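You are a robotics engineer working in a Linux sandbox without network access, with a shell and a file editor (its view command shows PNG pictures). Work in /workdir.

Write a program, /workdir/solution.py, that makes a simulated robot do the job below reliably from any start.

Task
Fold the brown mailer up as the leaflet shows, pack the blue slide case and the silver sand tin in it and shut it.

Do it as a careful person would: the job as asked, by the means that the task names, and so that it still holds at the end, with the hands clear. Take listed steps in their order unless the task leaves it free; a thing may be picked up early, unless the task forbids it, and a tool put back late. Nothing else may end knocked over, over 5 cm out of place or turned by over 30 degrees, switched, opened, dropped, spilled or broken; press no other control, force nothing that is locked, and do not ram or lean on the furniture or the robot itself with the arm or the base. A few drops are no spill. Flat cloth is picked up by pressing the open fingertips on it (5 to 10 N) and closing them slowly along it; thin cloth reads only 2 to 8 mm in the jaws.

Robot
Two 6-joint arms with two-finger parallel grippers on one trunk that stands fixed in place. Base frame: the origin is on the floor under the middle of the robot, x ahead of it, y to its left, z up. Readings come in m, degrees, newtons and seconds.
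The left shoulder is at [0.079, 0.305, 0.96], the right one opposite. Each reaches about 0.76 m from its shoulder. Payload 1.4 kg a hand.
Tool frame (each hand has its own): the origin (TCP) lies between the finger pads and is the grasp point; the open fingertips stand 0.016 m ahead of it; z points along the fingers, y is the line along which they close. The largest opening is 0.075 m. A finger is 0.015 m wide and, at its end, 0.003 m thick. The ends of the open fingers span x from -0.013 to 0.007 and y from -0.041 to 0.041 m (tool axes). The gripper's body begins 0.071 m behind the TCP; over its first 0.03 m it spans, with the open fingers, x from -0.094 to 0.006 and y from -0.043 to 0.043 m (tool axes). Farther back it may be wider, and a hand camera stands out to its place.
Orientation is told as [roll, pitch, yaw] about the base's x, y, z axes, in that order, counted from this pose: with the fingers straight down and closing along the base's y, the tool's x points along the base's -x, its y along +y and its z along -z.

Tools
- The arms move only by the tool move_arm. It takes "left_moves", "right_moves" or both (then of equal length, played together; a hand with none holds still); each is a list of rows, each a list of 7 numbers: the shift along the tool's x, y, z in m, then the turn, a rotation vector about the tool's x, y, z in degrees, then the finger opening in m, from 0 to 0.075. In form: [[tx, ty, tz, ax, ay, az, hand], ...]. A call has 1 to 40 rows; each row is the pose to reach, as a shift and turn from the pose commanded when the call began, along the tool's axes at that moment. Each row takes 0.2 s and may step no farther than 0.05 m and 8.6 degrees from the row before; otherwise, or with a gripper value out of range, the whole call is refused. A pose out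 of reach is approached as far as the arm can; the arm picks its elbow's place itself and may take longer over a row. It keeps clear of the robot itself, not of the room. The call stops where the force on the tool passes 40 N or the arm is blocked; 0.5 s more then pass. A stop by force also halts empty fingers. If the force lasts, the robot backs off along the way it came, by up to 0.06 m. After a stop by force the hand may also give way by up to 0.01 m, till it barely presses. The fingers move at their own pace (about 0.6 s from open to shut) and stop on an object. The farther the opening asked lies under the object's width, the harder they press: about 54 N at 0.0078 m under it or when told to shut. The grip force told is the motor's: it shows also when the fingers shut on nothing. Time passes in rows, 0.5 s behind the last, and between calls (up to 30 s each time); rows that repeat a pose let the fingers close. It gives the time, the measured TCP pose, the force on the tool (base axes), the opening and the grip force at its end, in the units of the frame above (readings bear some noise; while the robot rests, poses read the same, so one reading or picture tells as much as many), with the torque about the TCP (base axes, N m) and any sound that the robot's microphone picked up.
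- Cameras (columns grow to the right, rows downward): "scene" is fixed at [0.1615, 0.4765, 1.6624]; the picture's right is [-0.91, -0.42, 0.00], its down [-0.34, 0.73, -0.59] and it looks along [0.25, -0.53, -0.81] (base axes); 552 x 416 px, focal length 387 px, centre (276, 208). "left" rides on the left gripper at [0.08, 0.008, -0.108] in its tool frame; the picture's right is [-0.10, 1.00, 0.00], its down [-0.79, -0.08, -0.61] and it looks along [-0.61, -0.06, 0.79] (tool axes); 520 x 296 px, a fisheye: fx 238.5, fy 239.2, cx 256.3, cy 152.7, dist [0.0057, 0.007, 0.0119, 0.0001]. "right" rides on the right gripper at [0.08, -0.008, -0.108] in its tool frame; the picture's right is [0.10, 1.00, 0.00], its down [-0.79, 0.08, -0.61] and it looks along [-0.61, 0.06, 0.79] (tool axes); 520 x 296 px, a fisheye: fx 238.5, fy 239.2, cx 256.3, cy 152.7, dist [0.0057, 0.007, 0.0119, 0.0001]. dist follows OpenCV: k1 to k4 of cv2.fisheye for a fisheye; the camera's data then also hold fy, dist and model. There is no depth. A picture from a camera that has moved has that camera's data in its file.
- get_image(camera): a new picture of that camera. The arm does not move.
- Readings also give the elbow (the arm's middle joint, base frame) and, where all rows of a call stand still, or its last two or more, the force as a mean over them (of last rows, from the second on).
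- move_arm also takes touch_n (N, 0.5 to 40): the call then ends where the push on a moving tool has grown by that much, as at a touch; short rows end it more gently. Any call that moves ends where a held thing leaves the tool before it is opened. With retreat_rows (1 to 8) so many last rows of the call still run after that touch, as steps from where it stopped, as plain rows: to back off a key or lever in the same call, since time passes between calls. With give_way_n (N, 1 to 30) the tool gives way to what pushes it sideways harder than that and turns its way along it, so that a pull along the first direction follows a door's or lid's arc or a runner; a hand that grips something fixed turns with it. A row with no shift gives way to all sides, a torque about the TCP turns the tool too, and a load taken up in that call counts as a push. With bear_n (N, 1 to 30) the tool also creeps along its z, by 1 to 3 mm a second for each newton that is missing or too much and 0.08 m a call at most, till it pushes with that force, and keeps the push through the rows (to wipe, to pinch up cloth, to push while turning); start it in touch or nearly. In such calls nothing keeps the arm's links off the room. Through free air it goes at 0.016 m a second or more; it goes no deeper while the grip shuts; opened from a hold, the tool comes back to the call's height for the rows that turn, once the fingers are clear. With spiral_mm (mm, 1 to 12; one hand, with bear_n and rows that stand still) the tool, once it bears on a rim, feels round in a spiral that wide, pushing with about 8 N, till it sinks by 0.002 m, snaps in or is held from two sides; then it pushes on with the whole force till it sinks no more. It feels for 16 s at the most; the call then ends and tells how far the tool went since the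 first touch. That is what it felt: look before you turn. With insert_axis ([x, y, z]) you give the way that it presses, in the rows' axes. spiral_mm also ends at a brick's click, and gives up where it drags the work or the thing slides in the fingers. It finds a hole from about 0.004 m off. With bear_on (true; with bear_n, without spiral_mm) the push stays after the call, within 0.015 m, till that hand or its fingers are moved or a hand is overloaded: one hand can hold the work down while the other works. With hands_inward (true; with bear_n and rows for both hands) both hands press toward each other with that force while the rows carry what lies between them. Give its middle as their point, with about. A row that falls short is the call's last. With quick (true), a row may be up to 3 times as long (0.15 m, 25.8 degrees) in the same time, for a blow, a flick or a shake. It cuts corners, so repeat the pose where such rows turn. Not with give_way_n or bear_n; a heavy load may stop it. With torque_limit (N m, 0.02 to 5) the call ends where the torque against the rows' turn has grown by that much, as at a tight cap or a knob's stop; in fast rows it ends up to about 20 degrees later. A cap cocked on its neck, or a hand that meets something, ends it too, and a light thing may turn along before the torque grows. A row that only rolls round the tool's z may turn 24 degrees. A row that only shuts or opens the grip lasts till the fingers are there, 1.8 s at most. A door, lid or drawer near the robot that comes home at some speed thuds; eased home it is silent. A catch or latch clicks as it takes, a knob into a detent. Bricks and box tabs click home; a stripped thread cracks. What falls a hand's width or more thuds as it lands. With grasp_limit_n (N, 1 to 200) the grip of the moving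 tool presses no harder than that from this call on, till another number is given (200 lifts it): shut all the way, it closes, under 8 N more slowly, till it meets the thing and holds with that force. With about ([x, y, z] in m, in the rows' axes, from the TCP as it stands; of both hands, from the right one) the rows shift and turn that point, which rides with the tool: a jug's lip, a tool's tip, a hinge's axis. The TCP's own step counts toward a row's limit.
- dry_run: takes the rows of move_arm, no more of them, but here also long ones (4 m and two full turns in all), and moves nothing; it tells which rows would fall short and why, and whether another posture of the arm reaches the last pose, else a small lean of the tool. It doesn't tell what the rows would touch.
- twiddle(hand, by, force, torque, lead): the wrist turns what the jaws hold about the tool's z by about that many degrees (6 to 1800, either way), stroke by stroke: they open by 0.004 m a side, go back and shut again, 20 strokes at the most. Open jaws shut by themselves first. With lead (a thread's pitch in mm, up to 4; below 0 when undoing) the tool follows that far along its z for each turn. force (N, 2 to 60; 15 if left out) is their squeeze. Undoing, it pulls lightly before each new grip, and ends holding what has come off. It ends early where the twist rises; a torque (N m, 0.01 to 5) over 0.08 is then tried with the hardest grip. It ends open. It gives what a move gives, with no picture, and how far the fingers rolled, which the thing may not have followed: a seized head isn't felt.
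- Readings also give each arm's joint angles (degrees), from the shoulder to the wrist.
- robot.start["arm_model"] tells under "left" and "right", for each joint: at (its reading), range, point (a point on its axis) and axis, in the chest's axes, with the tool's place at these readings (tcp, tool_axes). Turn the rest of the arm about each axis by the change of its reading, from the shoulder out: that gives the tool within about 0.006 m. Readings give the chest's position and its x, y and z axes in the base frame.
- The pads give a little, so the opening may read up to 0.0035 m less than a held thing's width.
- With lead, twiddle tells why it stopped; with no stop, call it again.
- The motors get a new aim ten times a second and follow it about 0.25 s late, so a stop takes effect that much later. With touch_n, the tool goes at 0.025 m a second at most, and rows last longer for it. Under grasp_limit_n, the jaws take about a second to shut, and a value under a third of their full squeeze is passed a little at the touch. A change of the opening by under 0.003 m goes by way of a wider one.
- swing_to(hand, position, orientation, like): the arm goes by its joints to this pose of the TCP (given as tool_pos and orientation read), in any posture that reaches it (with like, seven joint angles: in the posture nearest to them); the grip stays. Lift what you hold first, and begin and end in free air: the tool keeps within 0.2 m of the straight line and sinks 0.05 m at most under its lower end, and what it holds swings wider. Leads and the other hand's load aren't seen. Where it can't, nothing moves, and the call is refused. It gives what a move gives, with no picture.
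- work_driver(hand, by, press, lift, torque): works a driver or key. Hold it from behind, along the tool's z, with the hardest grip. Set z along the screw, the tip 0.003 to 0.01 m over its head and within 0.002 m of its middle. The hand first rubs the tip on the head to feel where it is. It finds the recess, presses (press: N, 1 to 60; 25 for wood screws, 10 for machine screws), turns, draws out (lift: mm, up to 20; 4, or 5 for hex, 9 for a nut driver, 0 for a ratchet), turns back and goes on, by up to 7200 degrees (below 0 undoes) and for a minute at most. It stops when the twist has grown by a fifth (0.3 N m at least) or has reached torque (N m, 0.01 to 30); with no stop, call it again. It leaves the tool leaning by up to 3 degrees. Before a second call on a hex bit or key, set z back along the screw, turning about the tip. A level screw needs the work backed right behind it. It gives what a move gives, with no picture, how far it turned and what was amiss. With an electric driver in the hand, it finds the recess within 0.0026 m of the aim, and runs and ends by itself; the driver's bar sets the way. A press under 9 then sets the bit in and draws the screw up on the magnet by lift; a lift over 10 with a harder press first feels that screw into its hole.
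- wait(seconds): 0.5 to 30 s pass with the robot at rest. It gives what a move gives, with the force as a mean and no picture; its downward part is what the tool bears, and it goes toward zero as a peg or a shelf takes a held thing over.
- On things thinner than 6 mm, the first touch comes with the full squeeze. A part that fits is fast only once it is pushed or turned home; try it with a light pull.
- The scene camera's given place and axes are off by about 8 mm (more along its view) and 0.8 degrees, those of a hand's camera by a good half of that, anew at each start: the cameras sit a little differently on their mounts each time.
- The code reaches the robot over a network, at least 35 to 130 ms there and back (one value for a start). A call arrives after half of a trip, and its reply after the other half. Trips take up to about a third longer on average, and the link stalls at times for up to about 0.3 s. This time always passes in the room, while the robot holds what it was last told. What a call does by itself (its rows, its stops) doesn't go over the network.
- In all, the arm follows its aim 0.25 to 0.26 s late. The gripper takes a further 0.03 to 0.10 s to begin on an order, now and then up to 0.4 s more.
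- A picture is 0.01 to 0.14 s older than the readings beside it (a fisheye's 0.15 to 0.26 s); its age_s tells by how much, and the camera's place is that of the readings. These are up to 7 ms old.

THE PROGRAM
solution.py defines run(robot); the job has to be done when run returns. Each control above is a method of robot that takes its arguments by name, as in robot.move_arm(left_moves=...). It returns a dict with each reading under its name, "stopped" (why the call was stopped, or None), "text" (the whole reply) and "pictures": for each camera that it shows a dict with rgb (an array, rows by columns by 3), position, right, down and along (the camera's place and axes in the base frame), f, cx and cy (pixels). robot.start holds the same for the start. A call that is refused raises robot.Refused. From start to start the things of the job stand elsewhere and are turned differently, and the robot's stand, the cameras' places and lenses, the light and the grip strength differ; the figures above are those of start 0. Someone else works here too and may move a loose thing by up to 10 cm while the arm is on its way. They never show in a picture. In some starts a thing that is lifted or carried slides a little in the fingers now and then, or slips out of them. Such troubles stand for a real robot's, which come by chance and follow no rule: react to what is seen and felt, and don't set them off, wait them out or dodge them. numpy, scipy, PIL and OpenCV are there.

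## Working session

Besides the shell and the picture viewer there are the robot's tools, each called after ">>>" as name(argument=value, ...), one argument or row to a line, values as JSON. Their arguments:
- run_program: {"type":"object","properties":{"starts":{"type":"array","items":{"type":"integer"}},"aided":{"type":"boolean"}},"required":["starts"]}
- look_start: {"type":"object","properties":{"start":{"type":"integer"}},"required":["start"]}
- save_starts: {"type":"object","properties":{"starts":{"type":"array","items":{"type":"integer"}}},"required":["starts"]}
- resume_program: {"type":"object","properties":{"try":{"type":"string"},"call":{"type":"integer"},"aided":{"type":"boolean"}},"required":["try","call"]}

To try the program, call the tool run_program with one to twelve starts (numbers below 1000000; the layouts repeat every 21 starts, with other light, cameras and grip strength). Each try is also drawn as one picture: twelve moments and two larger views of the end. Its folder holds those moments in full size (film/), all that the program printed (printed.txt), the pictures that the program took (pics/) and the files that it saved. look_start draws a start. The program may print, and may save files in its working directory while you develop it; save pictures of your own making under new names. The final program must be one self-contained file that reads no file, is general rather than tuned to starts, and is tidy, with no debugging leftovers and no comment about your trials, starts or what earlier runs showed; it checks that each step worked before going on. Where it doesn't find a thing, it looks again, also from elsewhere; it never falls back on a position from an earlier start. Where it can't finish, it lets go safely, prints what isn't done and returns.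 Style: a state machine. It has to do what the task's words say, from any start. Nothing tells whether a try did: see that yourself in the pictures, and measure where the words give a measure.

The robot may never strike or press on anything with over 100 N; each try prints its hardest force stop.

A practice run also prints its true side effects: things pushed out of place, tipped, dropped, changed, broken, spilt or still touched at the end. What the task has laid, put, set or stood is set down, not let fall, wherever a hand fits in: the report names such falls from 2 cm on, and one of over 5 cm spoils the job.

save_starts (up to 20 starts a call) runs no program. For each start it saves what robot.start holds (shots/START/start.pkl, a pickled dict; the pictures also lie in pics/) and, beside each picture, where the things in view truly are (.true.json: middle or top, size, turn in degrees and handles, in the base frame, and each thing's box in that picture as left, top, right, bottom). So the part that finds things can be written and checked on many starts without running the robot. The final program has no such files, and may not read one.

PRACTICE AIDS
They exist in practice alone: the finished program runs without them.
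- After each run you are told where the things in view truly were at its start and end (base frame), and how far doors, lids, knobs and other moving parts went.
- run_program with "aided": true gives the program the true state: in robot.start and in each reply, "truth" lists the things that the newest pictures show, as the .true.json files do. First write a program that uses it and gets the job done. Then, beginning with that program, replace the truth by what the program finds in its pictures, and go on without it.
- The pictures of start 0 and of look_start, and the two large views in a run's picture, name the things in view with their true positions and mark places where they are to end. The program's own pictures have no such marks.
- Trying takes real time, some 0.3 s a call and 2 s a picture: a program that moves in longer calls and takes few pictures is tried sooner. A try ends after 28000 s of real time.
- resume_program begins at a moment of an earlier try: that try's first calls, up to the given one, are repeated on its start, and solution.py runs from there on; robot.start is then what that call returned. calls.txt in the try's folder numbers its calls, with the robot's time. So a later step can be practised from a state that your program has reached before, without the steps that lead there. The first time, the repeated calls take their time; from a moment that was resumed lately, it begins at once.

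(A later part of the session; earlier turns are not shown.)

```bash
cd /workdir; cat src/c_vis.py src/d_belief.py
```

```text
# ---------------------------------------------------------------- pictures
class View:
    """A picture with its camera. `brown` is about 0 on the table and 0.14 on card; `dark` marks the robot's hands."""

    def __init__(self, picture, tone=None, mailer=None):
        self.rgb = np.asarray(picture['rgb'])[..., :3]
        u, _, vt = np.linalg.svd(np.array([picture['right'], picture['down'], picture['along']], float).T)
        self.R = u @ vt
        self.p = np.array(picture['position'], float) * 1000
        self.f = np.array([picture['f'], picture.get('fy', picture['f'])], float)
        self.c = np.array([picture['cx'], picture['cy']], float)
        self.k = np.array(picture['dist'], float) if picture.get('model') == 'fisheye' else None
        self.pivot, self.hand, self.joints = self.p, None, None
        rgb = cv2.GaussianBlur(self.rgb.astype(np.float32), (0, 0), 0.7)
        total = rgb.sum(2)
        self.light = np.log(total + 30)
        self.brown = (rgb[..., 0] - rgb[..., 2]) / (total + 30)
        dim = total < 0.5 * np.percentile(total, 75)
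        self.tone = self.table_tone(dim, mailer) if tone is None else tone
        self.brown -= self.tone
        dark = dim & (np.abs(self.brown) < 0.07)
        self.dark = cv2.morphologyEx(dark.astype(np.uint8), cv2.MORPH_OPEN, np.ones((4, 4), np.uint8))

    def table_tone(self, dim, mailer):
        P = np.mgrid[360:640:8, -560:560:8, TABLE:TABLE + 1].reshape(3, -1).T
        if mailer is not None:
            P = P[first_hit(*mailer.panels(), self.p, P - self.p)[1] < 0]
        uv = self.project(P)
        column, row = uv[self.inside(uv)].astype(int).T
        values = self.brown[row, column][~dim[row, column]]
        if len(values) < 100:
            raise Trouble('a camera does not see the table')
        return float(np.median(values[np.abs(values - np.percentile(values, 20)) < 0.04]))

    def lens(self, X):
        if self.k is None:
            return self.c + self.f * X[..., :2] / np.maximum(X[..., 2:], 1.0)
        r = np.hypot(X[..., 0], X[..., 1]) + 1e-9
        t = np.arctan2(r, X[..., 2])
        return self.c + self.f * X[..., :2] * (t * np.polyval([*self.k[::-1], 1], t * t) / r)[..., None]

    def project(self, P):
        return self.lens((P - self.p) @ self.R)

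    def rays(self, uv):
        xy = (np.asarray(uv, float) - self.c) / self.f
        r = np.hypot(xy[..., 0], xy[..., 1]) + 1e-9
        t = np.arctan(r) if self.k is None else r
        for _ in range(0 if self.k is None else 6):
            t = r / np.polyval([*self.k[::-1], 1], t * t)
        return np.concatenate([xy * (np.sin(t) / r)[..., None], np.cos(t)[..., None]], -1) @ self.R.T

    def on_plane(self, uv, z):
        d = self.rays(uv)
        return self.p + d * ((z - self.p[2]) / np.minimum(d[..., 2], -1e-3))[..., None]

    def inside(self, uv, margin=0):
        h, w = self.brown.shape
        return (uv[..., 0] >= margin) & (uv[..., 1] >= margin) & (uv[..., 0] <= w - 1 - margin) & (uv[..., 1] <= h - 1 - margin)

    def sample(self, image, uv, border=0.0):
        flat = uv.reshape(-1, 2)
        return ndimage.map_coordinates(image, [flat[:, 1], flat[:, 0]], order=1, cval=border, output=np.float32).reshape(uv.shape[:-1])

    def moved(self, error):
        """The same picture with its camera shifted by error[:3] (mm) and turned by error[3:] (degrees) about the pivot."""
        other = copy.copy(self)
        turn = turn_by(error[3:])
        other.R = turn @ self.R
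        other.pivot = self.pivot + error[:3]
        other.p = other.pivot + turn @ (self.p - self.pivot)
        return other


def panel_stencils():
    """Each panel as a raster of half millimetres, for ray tests."""
    stencils = {}
    for name, (_, _, _, outline) in PANELS.items():
        corner = outline.min(0) - 1
        size = np.ceil((outline.max(0) + 1 - corner) * 2).astype(int) + 1
        raster = np.zeros(size[::-1], np.uint8)
        cv2.fillPoly(raster, [np.round((outline - corner) * 2).astype(np.int32)], 1)
        for slot in SLOTS if name == 'base' else ():
            cv2.fillPoly(raster, [np.round((slot - corner) * 2).astype(np.int32)], 0)
        stencils[name] = (corner, raster > 0)
    return stencils


SLOTS = [np.array(flip([(79.2, 17), (84.2, 17), (84.2, 40), (79.2, 40)], sx, sy)) for sx in (1, -1) for sy in (1, -1)]
STENCILS = panel_stencils()
NAMES = list(PANELS)


def covers(name, xy):
    corner, raster = STENCILS[name]
    ij = np.clip(np.round((xy - corner) * 2), 0, np.array(raster.shape[::-1]) - 1).astype(int)
    return raster[ij[..., 1], ij[..., 0]]


def edge_points(spacing=6.0):
    """Points along every panel's outline: panel, place, outward direction, and the panel across the crease or -1."""
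    rows = []
    for i, (name, (parent, _, _, outline)) in enumerate(PANELS.items()):
        joined = [j for j, n in enumerate(NAMES) if n == parent or PANELS[n][0] == name]
        for loop in [outline] + (SLOTS if name == 'base' else []):
            for a, b in zip(loop, np.roll(loop, -1, 0)):
                length = np.linalg.norm(b - a)
                count = int(length / spacing + 0.3)
                for k in range(count):
                    p = a + (b - a) * (k + 0.5) / count
                    out = np.array([b[1] - a[1], a[0] - b[0]]) / length
                    out *= -1 if covers(name, p + 1.2 * out) else 1
                    across = [j for j in joined if covers(NAMES[j], p + 0.8 * out)]
                    if not across or across[0] < i:
                        rows.append([i, *p, CARD / 2, *out, 0, across[0] if across else -1])
    rows = np.array(rows)
    return rows[:, 0].astype(int), rows[:, 1:4], rows[:, 4:7], rows[:, 7].astype(int)


EDGE_PANEL, EDGE_AT, EDGE_OUT, EDGE_ACROSS = edge_points()


def lineage(name):
    return [] if name == 'base' else [name] + lineage(PANELS[name][0])


CARRIES = np.array([[crease in lineage(name) for name in NAMES] for crease in CREASES])


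class Mailer:
    """Where the mailer lies (mm, degrees; base frame) and how far each crease is bent."""

    def __init__(self, x, y, yaw, angles=None):
        self.x, self.y, self.yaw = x, y, yaw
        self.angles = {name: 0.0 for name in CREASES} | (angles or {})

    @property
    def origin(self):
        return np.array([self.x, self.y, TABLE])

    @property
    def axes(self):
        return rotv(UP, self.yaw)

    def panels(self):
        poses = fold(self.angles)
        return (self.axes @ np.array([poses[n][0] for n in NAMES]),
                np.array([poses[n][1] for n in NAMES]) @ self.axes.T + self.origin)


def first_hit(Rs, ts, eye, directions):
    """Distance along each ray to the nearest panel, and that panel (-1 for none)."""
    depth, which = np.full(len(directions), np.inf), np.full(len(directions), -1)
    for i, name in enumerate(NAMES):
        start, d = (eye - ts[i]) @ Rs[i], directions @ Rs[i]
        t = (CARD / 2 - start[2]) / np.where(np.abs(d[:, 2]) < 1e-6, 1e-6, d[:, 2])
        hit = (t > 0) & (t < depth) & covers(name, start[:2] + t[:, None] * d[:, :2])
        depth[hit], which[hit] = t[hit], i
    return depth, which


def visible_edges(view, mailer):
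    """The edge points that the view should show: index, place, pixel, normal in the picture, and whether they stand against the background."""
    Rs, ts = mailer.panels()
    R = Rs[EDGE_PANEL]
    P = np.einsum('nij,nj->ni', R, EDGE_AT) + ts[EDGE_PANEL]
    out, face = np.einsum('nij,nj->ni', R, EDGE_OUT), R[:, :, 2]
    distance = np.linalg.norm(P - view.p, axis=1)
    sight = (P - view.p) / distance[:, None]
    along = np.cross(out, face)
    across = np.cross(along, sight)
    sine = np.linalg.norm(across, axis=1)
    across *= (np.where((across * out).sum(1) < 0, -1, 1) / np.maximum(sine, 1e-6))[:, None]
    crease = EDGE_ACROSS >= 0
    rim = P + across * (CARD / 2 * np.where(crease, 1.0, np.abs((across * face).sum(1))))[:, None]
    keep = np.flatnonzero(view.inside(view.project(P), 3) & (sine > 0.3) & (sight @ view.R[:, 2] > 0.3))
    if not len(keep):
        return keep, np.zeros((0, 3)), np.zeros((0, 2)), np.zeros((0, 2)), np.zeros(0, bool)
    P, rim, across, along, distance, sight, crease = (a[keep] for a in (P, rim, across, along, distance, sight, crease))
    gap = np.maximum(3.5, 3.0 * distance / view.f[0])[:, None]
    beyond = P + across * gap - view.p
    free = first_hit(Rs, ts, view.p, sight)[0] > distance - 4
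    behind, panel = first_hit(Rs, ts, view.p, beyond / np.linalg.norm(beyond, axis=1)[:, None])
    outline = panel < 0
    bent = np.abs((Rs[panel][:, :, 2] * face[keep]).sum(1)) < 0.85
    good = free & (outline | ((behind > distance - 8) & (bent | (behind > distance + 8))))
    P = np.where(outline[:, None], rim, P)
    uv = view.project(P)
    tangent = view.project(P + along) - uv
    normal = tangent[:, ::-1] * [1, -1] / np.linalg.norm(tangent, axis=1)[:, None]
    normal *= np.sign(((view.project(P + across) - uv) * normal).sum(1))[:, None]
    return keep[good], P[good], uv[good], normal[good], outline[good]


def find_edges(view, uv, normal, outline, reach):
    """For each point: how far along its normal (pixels) the picture shows the edge, and how plainly (0 to 1)."""
    steps = np.arange(-reach - 2, reach + 3)
    tangent = normal[:, ::-1] * [1, -1]
    at = uv[:, None, None] + steps[None, :, None, None] * normal[:, None, None] + np.array([-1.5, 0, 1.5])[None, None, :, None] * tangent[:, None, None]
    brown, light = view.sample(view.brown, at).mean(2), view.sample(view.light, at).mean(2)
    hidden = ndimage.maximum_filter1d(view.sample(view.dark, at[:, :, 1], 1.0), 7, axis=1)[:, 2:-2] > 0.3
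    fall = (brown[:, 1:-3] - brown[:, 3:-1]) / 0.09
    step = np.abs(light[:, 1:-3] - light[:, 3:-1]) / 0.2
    line = (np.minimum(light[:, :-4], light[:, 4:]) - light[:, 2:-2]) / 0.1
    inner = np.maximum(step, line) * (np.minimum(brown[:, :-4], brown[:, 4:]) > 0.09)
    response = np.where(outline[:, None], fall * (brown[:, :-4] > 0.09), inner) * ~hidden
    peak = np.zeros(response.shape, bool)
    peak[:, 1:-1] = (response[:, 1:-1] >= response[:, :-2]) & (response[:, 1:-1] > response[:, 2:])
    rating = np.tanh(1.5 * response) * peak * np.exp(-0.7 * (steps[2:-2] / reach) ** 2)
    best = np.clip(rating.argmax(1), 1, 2 * reach - 1)
    rows = np.arange(len(uv))
    a, b, c = (response[rows, best + k] for k in (-1, 0, 1))
    offset = best - reach + np.clip(0.5 * (a - c) / np.minimum(a - 2 * b + c, -1e-6), -0.5, 0.5)
    return offset, np.clip((b - 0.2) / 0.4, 0, 1) * peak[rows, best], hidden[:, reach]


def finger_outline():
    """Points on the open fingers' silhouettes as the hand's own camera sees them (tool frame): place, direction, outward."""
    up = np.arange(4.5, 46, 3.0)
    thick = np.interp(up, [4.5, 25.5, 28.5, 31.5, 43.5], [2.8, 6.5, 7.1, 8.2, 13.2])
    slant = np.interp(up, [4.5, 10.5, 16.5, 22.5, 43.5], [-7.4, -13.0, -17.7, -21.7, -34.9])
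    lines = [(np.c_[x + 0 * up, s * (37.5 + y + 0 * up), 16 - up], [0, s * out, 0])
             for s in (1, -1) for x, y, out in ((7.0, thick, 1.0), (slant, 0.0, -1.0))]
    return (np.vstack([p for p, _ in lines]), np.vstack([np.gradient(p, axis=0) for p, _ in lines]),
            np.vstack([np.tile(n, (len(up), 1)) for _, n in lines]))


def mount_error(view, tcp, axes):
    """How far a hand's camera sits off its given place (mm, tool axes), from its open fingers; None if they aren't plain."""
    places, directions, outward = finger_outline()
    grey = cv2.GaussianBlur(view.rgb.astype(np.float32).sum(2), (0, 0), 0.6)
    error = np.zeros(3)
    for reach in (18, 10, 5, 3):
        def pixel(step):
            return view.project(tcp + (places + step - error) @ axes.T)
        uv = pixel(0)
        tangent = pixel(0.1 * directions) - uv
        normal = tangent[:, ::-1] * [1, -1] / np.linalg.norm(tangent, axis=1)[:, None]
        normal *= np.sign(((pixel(outward) - uv) * normal).sum(1))[:, None]
        profile = view.sample(grey, uv[:, None] + np.arange(-reach - 1, reach + 2)[None, :, None] * normal[:, None])
        rise = (profile[:, 2:] - profile[:, :-2]) * (profile[:, :-2] < 330)
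        best = np.clip(rise.argmax(1), 1, 2 * reach - 1)
        a, b, c = (rise[np.arange(len(uv)), best + k] for k in (-1, 0, 1))
        offset = best - reach + np.clip(0.5 * (a - c) / np.minimum(a - 2 * b + c, -1e-6), -0.5, 0.5)
        J = np.stack([((pixel(-0.1 * e) - uv) * normal).sum(1) * 10 for e in np.eye(3)], 1)
        move = np.zeros(3)
        for spread in (reach, reach / 2, max(reach / 4, 0.7)):
            w = np.clip((b - 20) / 50, 0, 1) / (1 + ((offset - J @ move) / spread) ** 2) ** 2
            move = np.linalg.solve((J.T * w) @ J + np.eye(3) / 25, J.T @ (w * offset) - error / 25)
        error += move
    return error if (w > 0.3).mean() > 0.6 else None


MAP_STEP = 4.0
MAP = np.mgrid[-200:1000:MAP_STEP, -800:800:MAP_STEP, TABLE:TABLE + 1].transpose(1, 2, 3, 0)[:, :, 0]


def search_mailer(view, mailer, turns):
    """The place on the whole table where the mailer's silhouette, turned by one of `turns`, matches best, and the match (to 1)."""
    uv = view.project(MAP)
    seen = view.sample(1.0 - view.dark, uv) * ((MAP - view.p) @ view.R[:, 2] > 50)
    card = (np.clip((view.sample(view.brown, uv) - 0.085) / 0.025, -1, 1) * seen).astype(np.float32)
    half, best = 80, (-1.0, mailer)
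    card = cv2.copyMakeBorder(card, *[half] * 4, cv2.BORDER_CONSTANT, value=0)
    for turn in turns:
        trial = Mailer(mailer.x, mailer.y, mailer.yaw + turn, mailer.angles)
        shape = np.zeros((2 * half + 1, 2 * half + 1), np.uint8)
        for (_, _, _, outline), R, t in zip(PANELS.values(), *trial.panels()):
            sight = outline @ R[:, :2].T + t - view.p
            shadow = view.p + sight * (TABLE - view.p[2]) / np.minimum(sight[:, 2:], -20) - trial.origin
            cv2.fillPoly(shape, [np.round(shadow[:, 1::-1] / MAP_STEP + half).astype(np.int32)], 1)
        pattern = 2.0 * shape - cv2.dilate(shape, np.ones((13, 13), np.uint8))
        scores = cv2.matchTemplate(card, (pattern / np.abs(pattern).sum()).astype(np.float32), cv2.TM_CCORR)
        i, j = np.unravel_index(scores.argmax(), scores.shape)
        if scores[i, j] > best[0]:
            best = (float(scores[i, j]), Mailer(*MAP[i, j, :2], trial.yaw, mailer.angles))
    return best[1], best[0]


# ---------------------------------------------------------------- what is known
PLACE = np.arange(3)
CREASE = {name: 3 + i for i, name in enumerate(CREASES)}
# An arm's error: joint offsets, shift and turn of its base, of its tool, and a rest that holds near one posture only.
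ARM_SD = np.array([2.0] * 6 + [12.0] * 3 + [0.7] * 3 + [1.5] * 3 + [0.5] * 3 + [1.0] * 3 + [0.25] * 3)
ARM = {hand: 3 + len(CREASES) + len(ARM_SD) * i + np.arange(len(ARM_SD)) for i, hand in enumerate(HANDS)}
SCENE = ARM['right'][-1] + 1 + np.arange(6)
REACHES = (20, 14, 10, 7, 5, 4, 3, 3)


def cross_matrix(v):
    return np.cross(np.eye(3), v)


class Belief:
    """A Kalman filter over the mailer's place and creases and the errors of both arms and of the scene camera."""

    def __init__(self):
        sd = np.r_[[100.0, 100.0, 60.0], [0.3] * len(CREASES), ARM_SD, ARM_SD, [8.0] * 3, [0.8] * 3]
        self.mean, self.cov = np.zeros(len(sd)), np.diag(sd ** 2)
        self.posture = {hand: np.zeros(6) for hand in HANDS}

    def mailer(self, x=None):
        x = self.mean if x is None else x
        return Mailer(*x[PLACE], {name: x[i] for name, i in CREASE.items()})

    def assume(self, index, value, sd):
        self.mean[index] = value
        self.cov[index, :] = self.cov[:, index] = 0
        self.cov[index, index] = np.square(sd)

    def loosen(self, index, sd):
        self.cov[index, index] += np.square(sd)

    def nearness(self, hand, q):
        return np.exp(-0.5 * np.sum(((q - self.posture[hand]) / 45) ** 2))

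    def true_pose(self, hand, q, x=None):
        """Where the TCP truly is at these joint readings, and how that changes with the arm's errors."""
        e = (self.mean if x is None else x)[ARM[hand]]
        near, shoulder = self.nearness(hand, q), MIRROR[hand] @ SHOULDER
        p, R, J = forward(hand, q + e[:6])
        one, nil = np.eye(3), np.zeros((3, 3))
        change = np.block([[np.radians(J[:3]), one, np.radians(cross_matrix(shoulder - p)), R, nil, near * one, nil],
                           [J[3:], nil, one, nil, R, nil, near * one]])
        p, R = shoulder + turn_by(e[9:12]) @ (p - shoulder) + e[6:9], turn_by(e[9:12]) @ R
        return p + R @ e[12:15] + near * e[18:21], turn_by(near * e[21:24]) @ R @ turn_by(e[15:18]), change

    def joints_for(self, hand, p, R):
        """The joint readings at which the TCP truly has this pose, and their margin."""
        offsets = self.mean[ARM[hand]][:6]
        goal_p, goal_R = p, R
        for _ in range(3):
            q, margin = inverse(hand, goal_p, goal_R)
            q = q - offsets
            got_p, got_R, _ = self.true_pose(hand, q)
            goal_p, goal_R = goal_p + p - got_p, R @ got_R.T @ goal_R
        return q, min(margin + 3, (q - RANGES[:, 0]).min(), (RANGES[:, 1] - q).min(), q[2] - ELBOW_KINK - 8)

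    def corrected(self, view, x=None):
        """The view with its camera where it truly is, the errors that this depends on, and how."""
        x = self.mean if x is None else x
        if view.hand is None:
            return view.moved(x[SCENE]), SCENE, np.eye(6)
        read_p, read_R, _ = forward(view.hand, view.joints)
        p, R, change = self.true_pose(view.hand, view.joints, x)
        return view.moved(np.r_[p - read_p, turn_of(R @ read_R.T)]), ARM[view.hand], change

    def arrive(self, view):
        """Let the posture-bound part of an arm's error fade as far as the arm has moved since its last picture."""
        if view.hand is not None:
            near, local = self.nearness(view.hand, view.joints), ARM[view.hand][18:]
            self.mean[local] *= near
            self.cov[local, :] *= near
            self.cov[:, local] *= near
            self.loosen(local, ARM_SD[18:] * np.sqrt(1.1 - near ** 2))
            self.posture[view.hand] = view.joints

    def slopes(self, view, x, P, panel, normal):
        """How far the pictures of points on panels move along the given normals for each unit of the state."""
        view, errors, change = self.corrected(view, x)
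        mailer, uv = self.mailer(x), view.project(P)
        Rs, ts = mailer.panels()
        pull = np.stack([((view.project(P + 0.1 * e) - uv) * normal).sum(1) * 10 for e in np.eye(3)], 1)
        J = np.zeros((len(P), len(x)))
        J[:, PLACE] = np.c_[pull[:, :2], np.radians(np.cross(P - mailer.origin, pull)[:, 2])]
        for carried, (name, i) in zip(CARRIES, CREASE.items()):
            (_, at, out, _), n = PANELS[name], NAMES.index(name)
            J[:, i] = np.radians(np.cross(P - (Rs[n] @ at + ts[n]), pull) @ (Rs[n] @ np.cross(out, UP))) * carried[panel]
        J[:, errors] = -np.c_[pull, np.radians(np.cross(P - view.pivot, pull))] @ change
        return J

    def fit(self, view, x, reaches=REACHES):
        """From state x on, fit the mailer's edges to the picture: (score, share of the edges found, state, information)."""
        prior = np.linalg.inv(self.cov)
        for reach in reaches:
            seen = self.corrected(view, x)[0]
            index, P, uv, normal, outline = visible_edges(seen, self.mailer(x))
            if len(index) < 8:
                return -np.inf, 0.0, x, prior
            offset, plain, hidden = find_edges(seen, uv, normal, outline, reach)
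            J = self.slopes(view, x, P, EDGE_PANEL[index], normal)
            worth = np.where(outline, 1.0, 0.1 if reach > 10 else 0.4)
            move = np.zeros(len(x))
            for spread in np.geomspace(reach, max(1.0, reach / 5), 5):
                w = plain * worth / (1 + ((offset - J @ move) / spread) ** 2) ** 2 / (4 * spread ** 2)
                information = (J.T * w) @ J + prior
                move = np.linalg.solve(information, J.T @ (w * offset) - prior @ (x - self.mean))
            x = x + move
        found, expected = (plain * worth * (np.abs(offset - J @ move) < 1.5)).sum(), (worth * ~hidden).sum()
        surprise = (x - self.mean) @ prior @ (x - self.mean)
        return found - 0.4 * (expected - found) - 0.5 * surprise, found / max(expected, 20), x, information

    def drawn_to(self, view, mailer):
        """The likeliest state in which the view shows the mailer at the given place."""
        corners = np.array(flip([(80, 50), (80, -50)]) + flip([(80, 50), (80, -50)], -1)) @ np.eye(2, 3)
        x, prior = self.mean.copy(), np.linalg.inv(self.cov)
        wanted = self.corrected(view)[0].project(corners @ mailer.axes.T + mailer.origin)
        normals = np.tile(np.eye(2), (4, 1))
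        for _ in range(4):
            P = corners @ self.mailer(x).axes.T + self.mailer(x).origin
            miss = (wanted - self.corrected(view, x)[0].project(P)).ravel()
            J = self.slopes(view, x, np.repeat(P, 2, 0), np.zeros(8, int), normals)
            x += np.linalg.solve(J.T @ J / 4 + prior, J.T @ miss / 4 - prior @ (x - self.mean))
        return x

    def observe(self, view, start=None):
        """Learn from a picture, trying other angles for the creases that are little known. Returns the share of edges found."""
        self.arrive(view)
        best = self.fit(view, self.mean if start is None else start)
        for i in CREASE.values():
            sd = np.sqrt(self.cov[i, i])
            if sd > 4:
                for step in (-2, -1, 1, 2):
                    x = best[2].copy()
                    x[i] = self.mean[i] + step * sd
                    best = max(best, self.fit(view, x, REACHES[2:]), key=lambda fit: fit[0])
        _, share, x, information = best
        if share > 0.45:
            self.mean, self.cov = x, np.linalg.inv(information)
        return share
```

```bash
cd /workdir; cat src/e_rig.py src/f_job.py
```

```text
# ---------------------------------------------------------------- moving and looking
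def hull(opening):
    """Boxes (lower and upper corner, tool axes) that enclose a hand."""
    boxes = [[(-94, -43, -101), (6, 43, -71)], [(-80, -36, -200), (-8, 36, -101)], [(0, -22, -130), (96, 22, -96)]]
    for back, thick, low, high in ((-13, 4, 6, 16), (-23, 7, -10, 6), (-35, 13, -27, -10), (-55, 18, -50, -27), (-77, 23, -71, -50)):
        boxes += [[(back, opening / 2, low), (7, opening / 2 + thick, high)], [(back, -opening / 2 - thick, low), (7, -opening / 2, high)]]
    return np.array(boxes, float)


def hull_points(opening, count=2):
    grid = np.mgrid[0:1:count * 1j, 0:1:count * 1j, 0:1:count * 1j].reshape(3, -1).T
    return np.vstack([low + grid * (high - low) for low, high in hull(opening)])


def panel_points(name):
    outline = PANELS[name][3]
    grid = np.mgrid[outline[:, 0].min():outline[:, 0].max():14, outline[:, 1].min():outline[:, 1].max():14].reshape(2, -1).T
    rim = [np.linspace(a, b, int(np.linalg.norm(b - a) / 14) + 1, endpoint=False) for a, b in zip(outline, np.roll(outline, -1, 0))]
    return np.vstack([grid[covers(name, grid)], *rim]) @ np.eye(2, 3) + UP * CARD / 2


LIMB = 38.0
PANEL_POINTS = [panel_points(name) for name in NAMES]
RAISES = np.array([[0, 0, 0, 0, 0, 0], [0, -8, 0, 8, 0, 0], [0, -18, 2, 14, 0, 0], [0, -25, 22, 0, 0, 0], [0, -35, 5, 10, 0, 0]], float)


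class Rig:
    """The robot's arms and cameras, worked in the mailer's frame through what is known of their errors."""

    def __init__(self, robot):
        self.robot, self.reading, self.belief = robot, robot.start, Belief()
        self.command = {hand: (*self.read_pose(hand), min(self.opening(hand), OPEN)) for hand in HANDS}
        self.tones, self.mounts, self.others, self.holds = {}, {hand: [] for hand in HANDS}, {}, {}
        self.mailer, self.clicks = self.belief.mailer(), 0

    def read_pose(self, hand):
        turn = Rot.from_euler('xyz', self.reading[hand + '_orientation'], degrees=True).as_matrix()
        return np.array(self.reading[hand + '_tool_pos']) * 1000, turn @ np.diag([-1.0, 1.0, -1.0])

    def opening(self, hand):
        return self.reading[hand + '_grip_width'] * 1000

    def joints(self, hand):
        return inverse(hand, *self.read_pose(hand))[0]

    def pose(self, hand, at=TIP):
        """Where a point of the tool is, and the tool's axes, in the mailer's frame."""
        p, R, _ = self.belief.true_pose(hand, self.joints(hand))
        return (p + R @ at - self.mailer.origin) @ self.mailer.axes, self.mailer.axes.T @ R

    def force(self, hand, at=TIP):
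        """The force that a point of the tool exerts (mailer's frame), from how far the soft joints lag."""
        q, trust = self.joints(hand), np.array([1, 1, 1, 8, 8, 8.0])
        torque = STIFFNESS * np.radians(inverse(hand, *self.command[hand][:2])[0] - q)
        return np.linalg.lstsq(leverage(hand, q, at) * trust[:, None], torque * trust, rcond=None)[0] @ self.mailer.axes

    def posture(self, hand, place, R, at=TIP):
        axes = self.mailer.axes
        return self.belief.joints_for(hand, self.mailer.origin + axes @ (place - R @ at), axes @ R)

    def way(self, hand, place, R, force=(0, 0, 0), grip=None, at=TIP):
        """The command that puts a point of the tool at a place of the mailer's frame, exerting a force there."""
        q, margin = self.posture(hand, place, R, at)
        if margin < 0:
            raise Trouble(f'the {hand} arm does not reach {np.round(place)}')
        return *forward(hand, q + np.degrees(leverage(hand, q, at) @ self.mailer.axes @ force / STIFFNESS))[:2], grip

    def rows(self, hand, ways, step, turn):
        rows, (p0, R0, grip) = [], self.command[hand]
        for p, R, opening in ways:
            swing, grip = turn_of(R0.T @ R), grip if opening is None else opening
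            count = int(max(np.linalg.norm(p - p0) / step, np.linalg.norm(swing) / turn)) + 1
            rows += [(p0 + (p - p0) * i / count, R0 @ turn_by(swing * i / count), grip) for i in range(1, count + 1)]
            p0, R0 = p, R
        return rows

    def move(self, ways, step=45.0, turn=8.0, hold=0, loose=False, **options):
        """Play each hand's list of commands; raises Trouble where the robot stops. With `loose`, card may leave the fingers."""
        rows = {hand: self.rows(hand, ways[hand], step, turn) for hand in ways}
        count = max(map(len, rows.values())) + hold
        rows = {hand: mine + mine[-1:] * (count - len(mine)) for hand, mine in rows.items()}
        for first in range(0, count, 40):
            moves = {}
            for hand, mine in rows.items():
                p0, R0, _ = self.command[hand]
                moves[hand + '_moves'] = [np.r_[(p - p0) @ R0 / 1000, turn_of(R0.T @ R), grip / 1000].tolist()
                                          for p, R, grip in mine[first:first + 40]]
                self.command[hand] = mine[first:first + 40][-1]
            self.reading = self.robot.move_arm(**moves, **options)
            self.clicks += str(self.reading.get('heard')).count('click')
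            why = self.reading['stopped'] or next((key for key in self.reading if 'out of reach' in key), None)
            if why:
                for hand in rows:
                    self.command[hand] = (*self.read_pose(hand), self.command[hand][2])
                row = re.search(r'row (\d+)', why)
                if loose and row and 'left the tool' in why:
                    done = first + int(row.group(1))
                    return self.move({hand: mine[done:] or mine[-1:] for hand, mine in rows.items()}, step, turn, 0, done < count, **options)
                raise Trouble(f'the robot stopped: {why}')

    def go(self, hand, *ways, **options):
        self.move({hand: ways}, **options)

    def settle(self, hand, place, R, force=(0, 0, 0), at=TIP, **options):
        """Go to a place and make up for the arm's lag; returns the shift that this took."""
        shift = np.zeros(3)
        for _ in range(4):
            self.go(hand, self.way(hand, place + shift, R, force, at=at), **options)
            miss = place - self.pose(hand, at)[0]
            if np.linalg.norm(miss) < 1.3:
                break
            shift = shift + np.clip(miss, -5, 5)
        return shift

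    def grip(self, hand, opening, **options):
        self.go(hand, (*self.command[hand][:2], opening), **options)

    def wait(self, seconds):
        self.reading = self.robot.wait(seconds=seconds)

    def limbs(self, hand, q):
        """The middles of balls that enclose the forearm and the wrist with its motor."""
        _, elbow, cuff, wrist, back = skeleton(q)
        balls = np.vstack([np.linspace(elbow, cuff, 7)[2:], (cuff + wrist) / 2, wrist, wrist - 35 * back, wrist - 66 * back]) @ MIRROR[hand]
        (read_p, read_R, _), (p, R, _) = forward(hand, q), self.belief.true_pose(hand, q)
        return (balls - read_p) @ read_R @ R.T + p

    def obstacles(self, hand):
        other = OTHER[hand]
        p, R, _ = self.belief.true_pose(other, self.joints(other))
        card = [points @ Rn.T + t for points, Rn, t in zip(PANEL_POINTS, *self.mailer.panels())]
        skin = (self.limbs(other, self.joints(other))[:, None] + LIMB * np.vstack([np.eye(3), -np.eye(3)])).reshape(-1, 3)
        return np.vstack([*card, hull_points(self.opening(other), 3) @ R.T + p, skin, *self.others.values()])

    def clearance(self, hand, q, opening, obstacles):
        p, R, _ = self.belief.true_pose(hand, q)
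        boxes, corners, near = hull(opening), hull_points(opening) @ R.T + p, (obstacles - p) @ R
        near = near[np.abs(near - [0, 0, -90]).max(1) < 160][:, None]
        gaps = np.linalg.norm(np.maximum(np.maximum(boxes[:, 0] - near, near - boxes[:, 1]), 0), axis=2)
        trunk = np.maximum(corners[:, 0] - 120, corners[:, 2] - 895).min()
        balls = self.limbs(hand, q)
        arm = min(cdist(balls, obstacles).min(), balls[:, 2].min() - TABLE) - LIMB
        return min(gaps.min(initial=60), corners[:, 2].min() - TABLE, trunk, arm)

    def route(self, hand, goal, opening, room=25.0):
        """Postures from the present one to the goal: straight in the joints where that is clear, else over the top."""
        start, obstacles = inverse(hand, *self.command[hand][:2])[0], self.obstacles(hand)
        ends = [self.clearance(hand, q, opening, obstacles) for q in (start, goal)]
        best = (-np.inf, None)
        for i, j in sorted(np.ndindex(len(RAISES), len(RAISES)), key=sum):
            stops = np.clip([start, start + RAISES[i], goal + RAISES[j], goal], *RANGES.T)
            path = np.vstack([np.linspace(a, b, int(np.abs(b - a).max() / 5) + 2)[1:] for a, b in zip(stops, stops[1:]) if (a != b).any()] or [goal])
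            places = np.array([forward(hand, q)[0] for q in (start, *path)])
            gone = np.cumsum(np.linalg.norm(np.diff(places, axis=0), axis=1))
            needed = np.minimum(room, np.minimum(ends[0] + 0.15 * gone, ends[1] + 0.15 * (gone[-1] - gone)))
            spare = np.inf
            for q, need in zip(path, needed):
                spare = min(spare, self.clearance(hand, q, opening, obstacles) - need)
                if spare < best[0]:
                    break
            best = max(best, (spare, path), key=lambda option: option[0])
            if spare > -3:
                break
        if best[0] < 5 - room:
            raise Trouble(f'the {hand} hand finds no free way')
        return best[1]

    def fly(self, hand, way):
        """Go through free air to a command."""
        grip = self.command[hand][2] if way[2] is None else way[2]
        path = self.route(hand, inverse(hand, *way[:2])[0], grip)
        self.go(hand, *[(*forward(hand, q)[:2], grip) for q in path], hold=1)

    def rest(self, hand):
        self.fly(hand, (np.array([300.0, 420.0 * SIDE[hand], 930.0]), aim(0, 0, 180), None))

    def picture(self, camera):
        view = View(self.robot.get_image(camera=camera)['pictures'][camera], self.tones.get(camera), self.mailer if camera in HANDS else None)
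        self.tones[camera] = view.tone
        if camera in HANDS:
            view.pivot, axes = self.read_pose(camera)
            view.hand, view.joints = camera, self.joints(camera)
            if self.opening(camera) > OPEN - 1 and len(self.mounts[camera]) < 5:
                self.mounts[camera] += [e for e in [mount_error(view, view.pivot, axes)] if e is not None]
            view.p = view.p + axes @ np.median(self.mounts[camera] or [np.zeros(3)], axis=0)
        return view

    def look(self, camera, search=False):
        """Take a picture and learn from it; with `search`, or where the mailer isn't as expected, seek it all over the table."""
        view = self.picture(camera)
        share = 0.0 if search else self.belief.observe(view)
        if share <= 0.45:
            trial = copy.deepcopy(self.belief)
            found, match = search_mailer(trial.corrected(view)[0], trial.mailer(), np.arange(-40, 41, 4))
            if np.linalg.norm(found.origin - trial.mailer().origin) > 45 or not search:
                trial.loosen(PLACE, [30, 30, 15])
            share = trial.observe(view, trial.drawn_to(view, found))
            if share > 0.6:
                self.belief = trial
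        self.mailer = self.belief.mailer()
        return share

    def unsure(self, place=0.0, turn=0.0, **creases):
        """Note that the mailer may have slid and turned by so much, and give creases a new (angle, doubt)."""
        self.belief.loosen(PLACE, [place, place, turn])
        for name, (angle, doubt) in creases.items():
            self.belief.assume(CREASE[name], angle, doubt)
        self.mailer = self.belief.mailer()


# ---------------------------------------------------------------- the job
SIGHT = np.array([-0.55, 0.0, 0.835])
CAMERA = np.array([80.0, 0.0, -108.0])


class Job(Rig):
    def heading(self, azimuth, tilt, roll):
        """Tool axes in the mailer's frame for an azimuth of the robot's."""
        return aim(azimuth - self.mailer.yaw, tilt, roll)

    def survey(self):
        for hand in HANDS:
            self.grip(hand, OPEN)
        for hand in sorted(HANDS, key=lambda hand: -abs(self.read_pose(hand)[0][1])):
            self.rest(hand)
        view = self.picture('scene')
        found, match = search_mailer(view, Mailer(400, 0, 0), np.arange(0, 360, 4))
        self.belief.mean[PLACE] = found.x, found.y, found.yaw
        if self.belief.observe(view) < 0.5:
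            raise Trouble('the mailer is not in sight')
        self.mailer = self.belief.mailer()
        for hand in HANDS:
            seen = 0
            for q in self.viewpoints(hand):
                self.fly(hand, (*forward(hand, q)[:2], None))
                seen += self.look(hand, search=seen < 2) > 0.6
            self.rest(hand)
            if seen < 3:
                raise Trouble(f'the {hand} camera does not find the mailer')

    def viewpoints(self, hand, count=5):
        """Postures as unlike as can be from which a hand's camera overlooks the mailer, the highest first."""
        obstacles, options = self.obstacles(hand), []
        for azimuth, tilt, roll, distance in itertools.product((0, 30, 60, 90), (0, 20, 40, 60), range(0, 360, 45), (270, 330)):
            R = self.heading(-SIDE[hand] * azimuth, tilt, roll)
            eye = np.array([0, 30, 0]) - R @ SIGHT * distance
            q, margin = self.posture(hand, eye, R, CAMERA)
            if margin > 6 and eye[2] > 170 and (self.mailer.axes @ eye)[0] < 40 and self.clearance(hand, q, OPEN, obstacles) > 45:
                options.append((eye[2], q))
        chosen = [max(options, key=lambda option: option[0])[1]]
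        while len(chosen) < count:
            chosen.append(max((q for _, q in options), key=lambda q: np.linalg.norm((q - chosen) * [2, 2, 2, 1, 1, 0.6], axis=1).min()))
        return chosen[:1] + sorted(chosen[1:], key=lambda q: q[5] * np.sign(chosen[0][5]), reverse=True)
```

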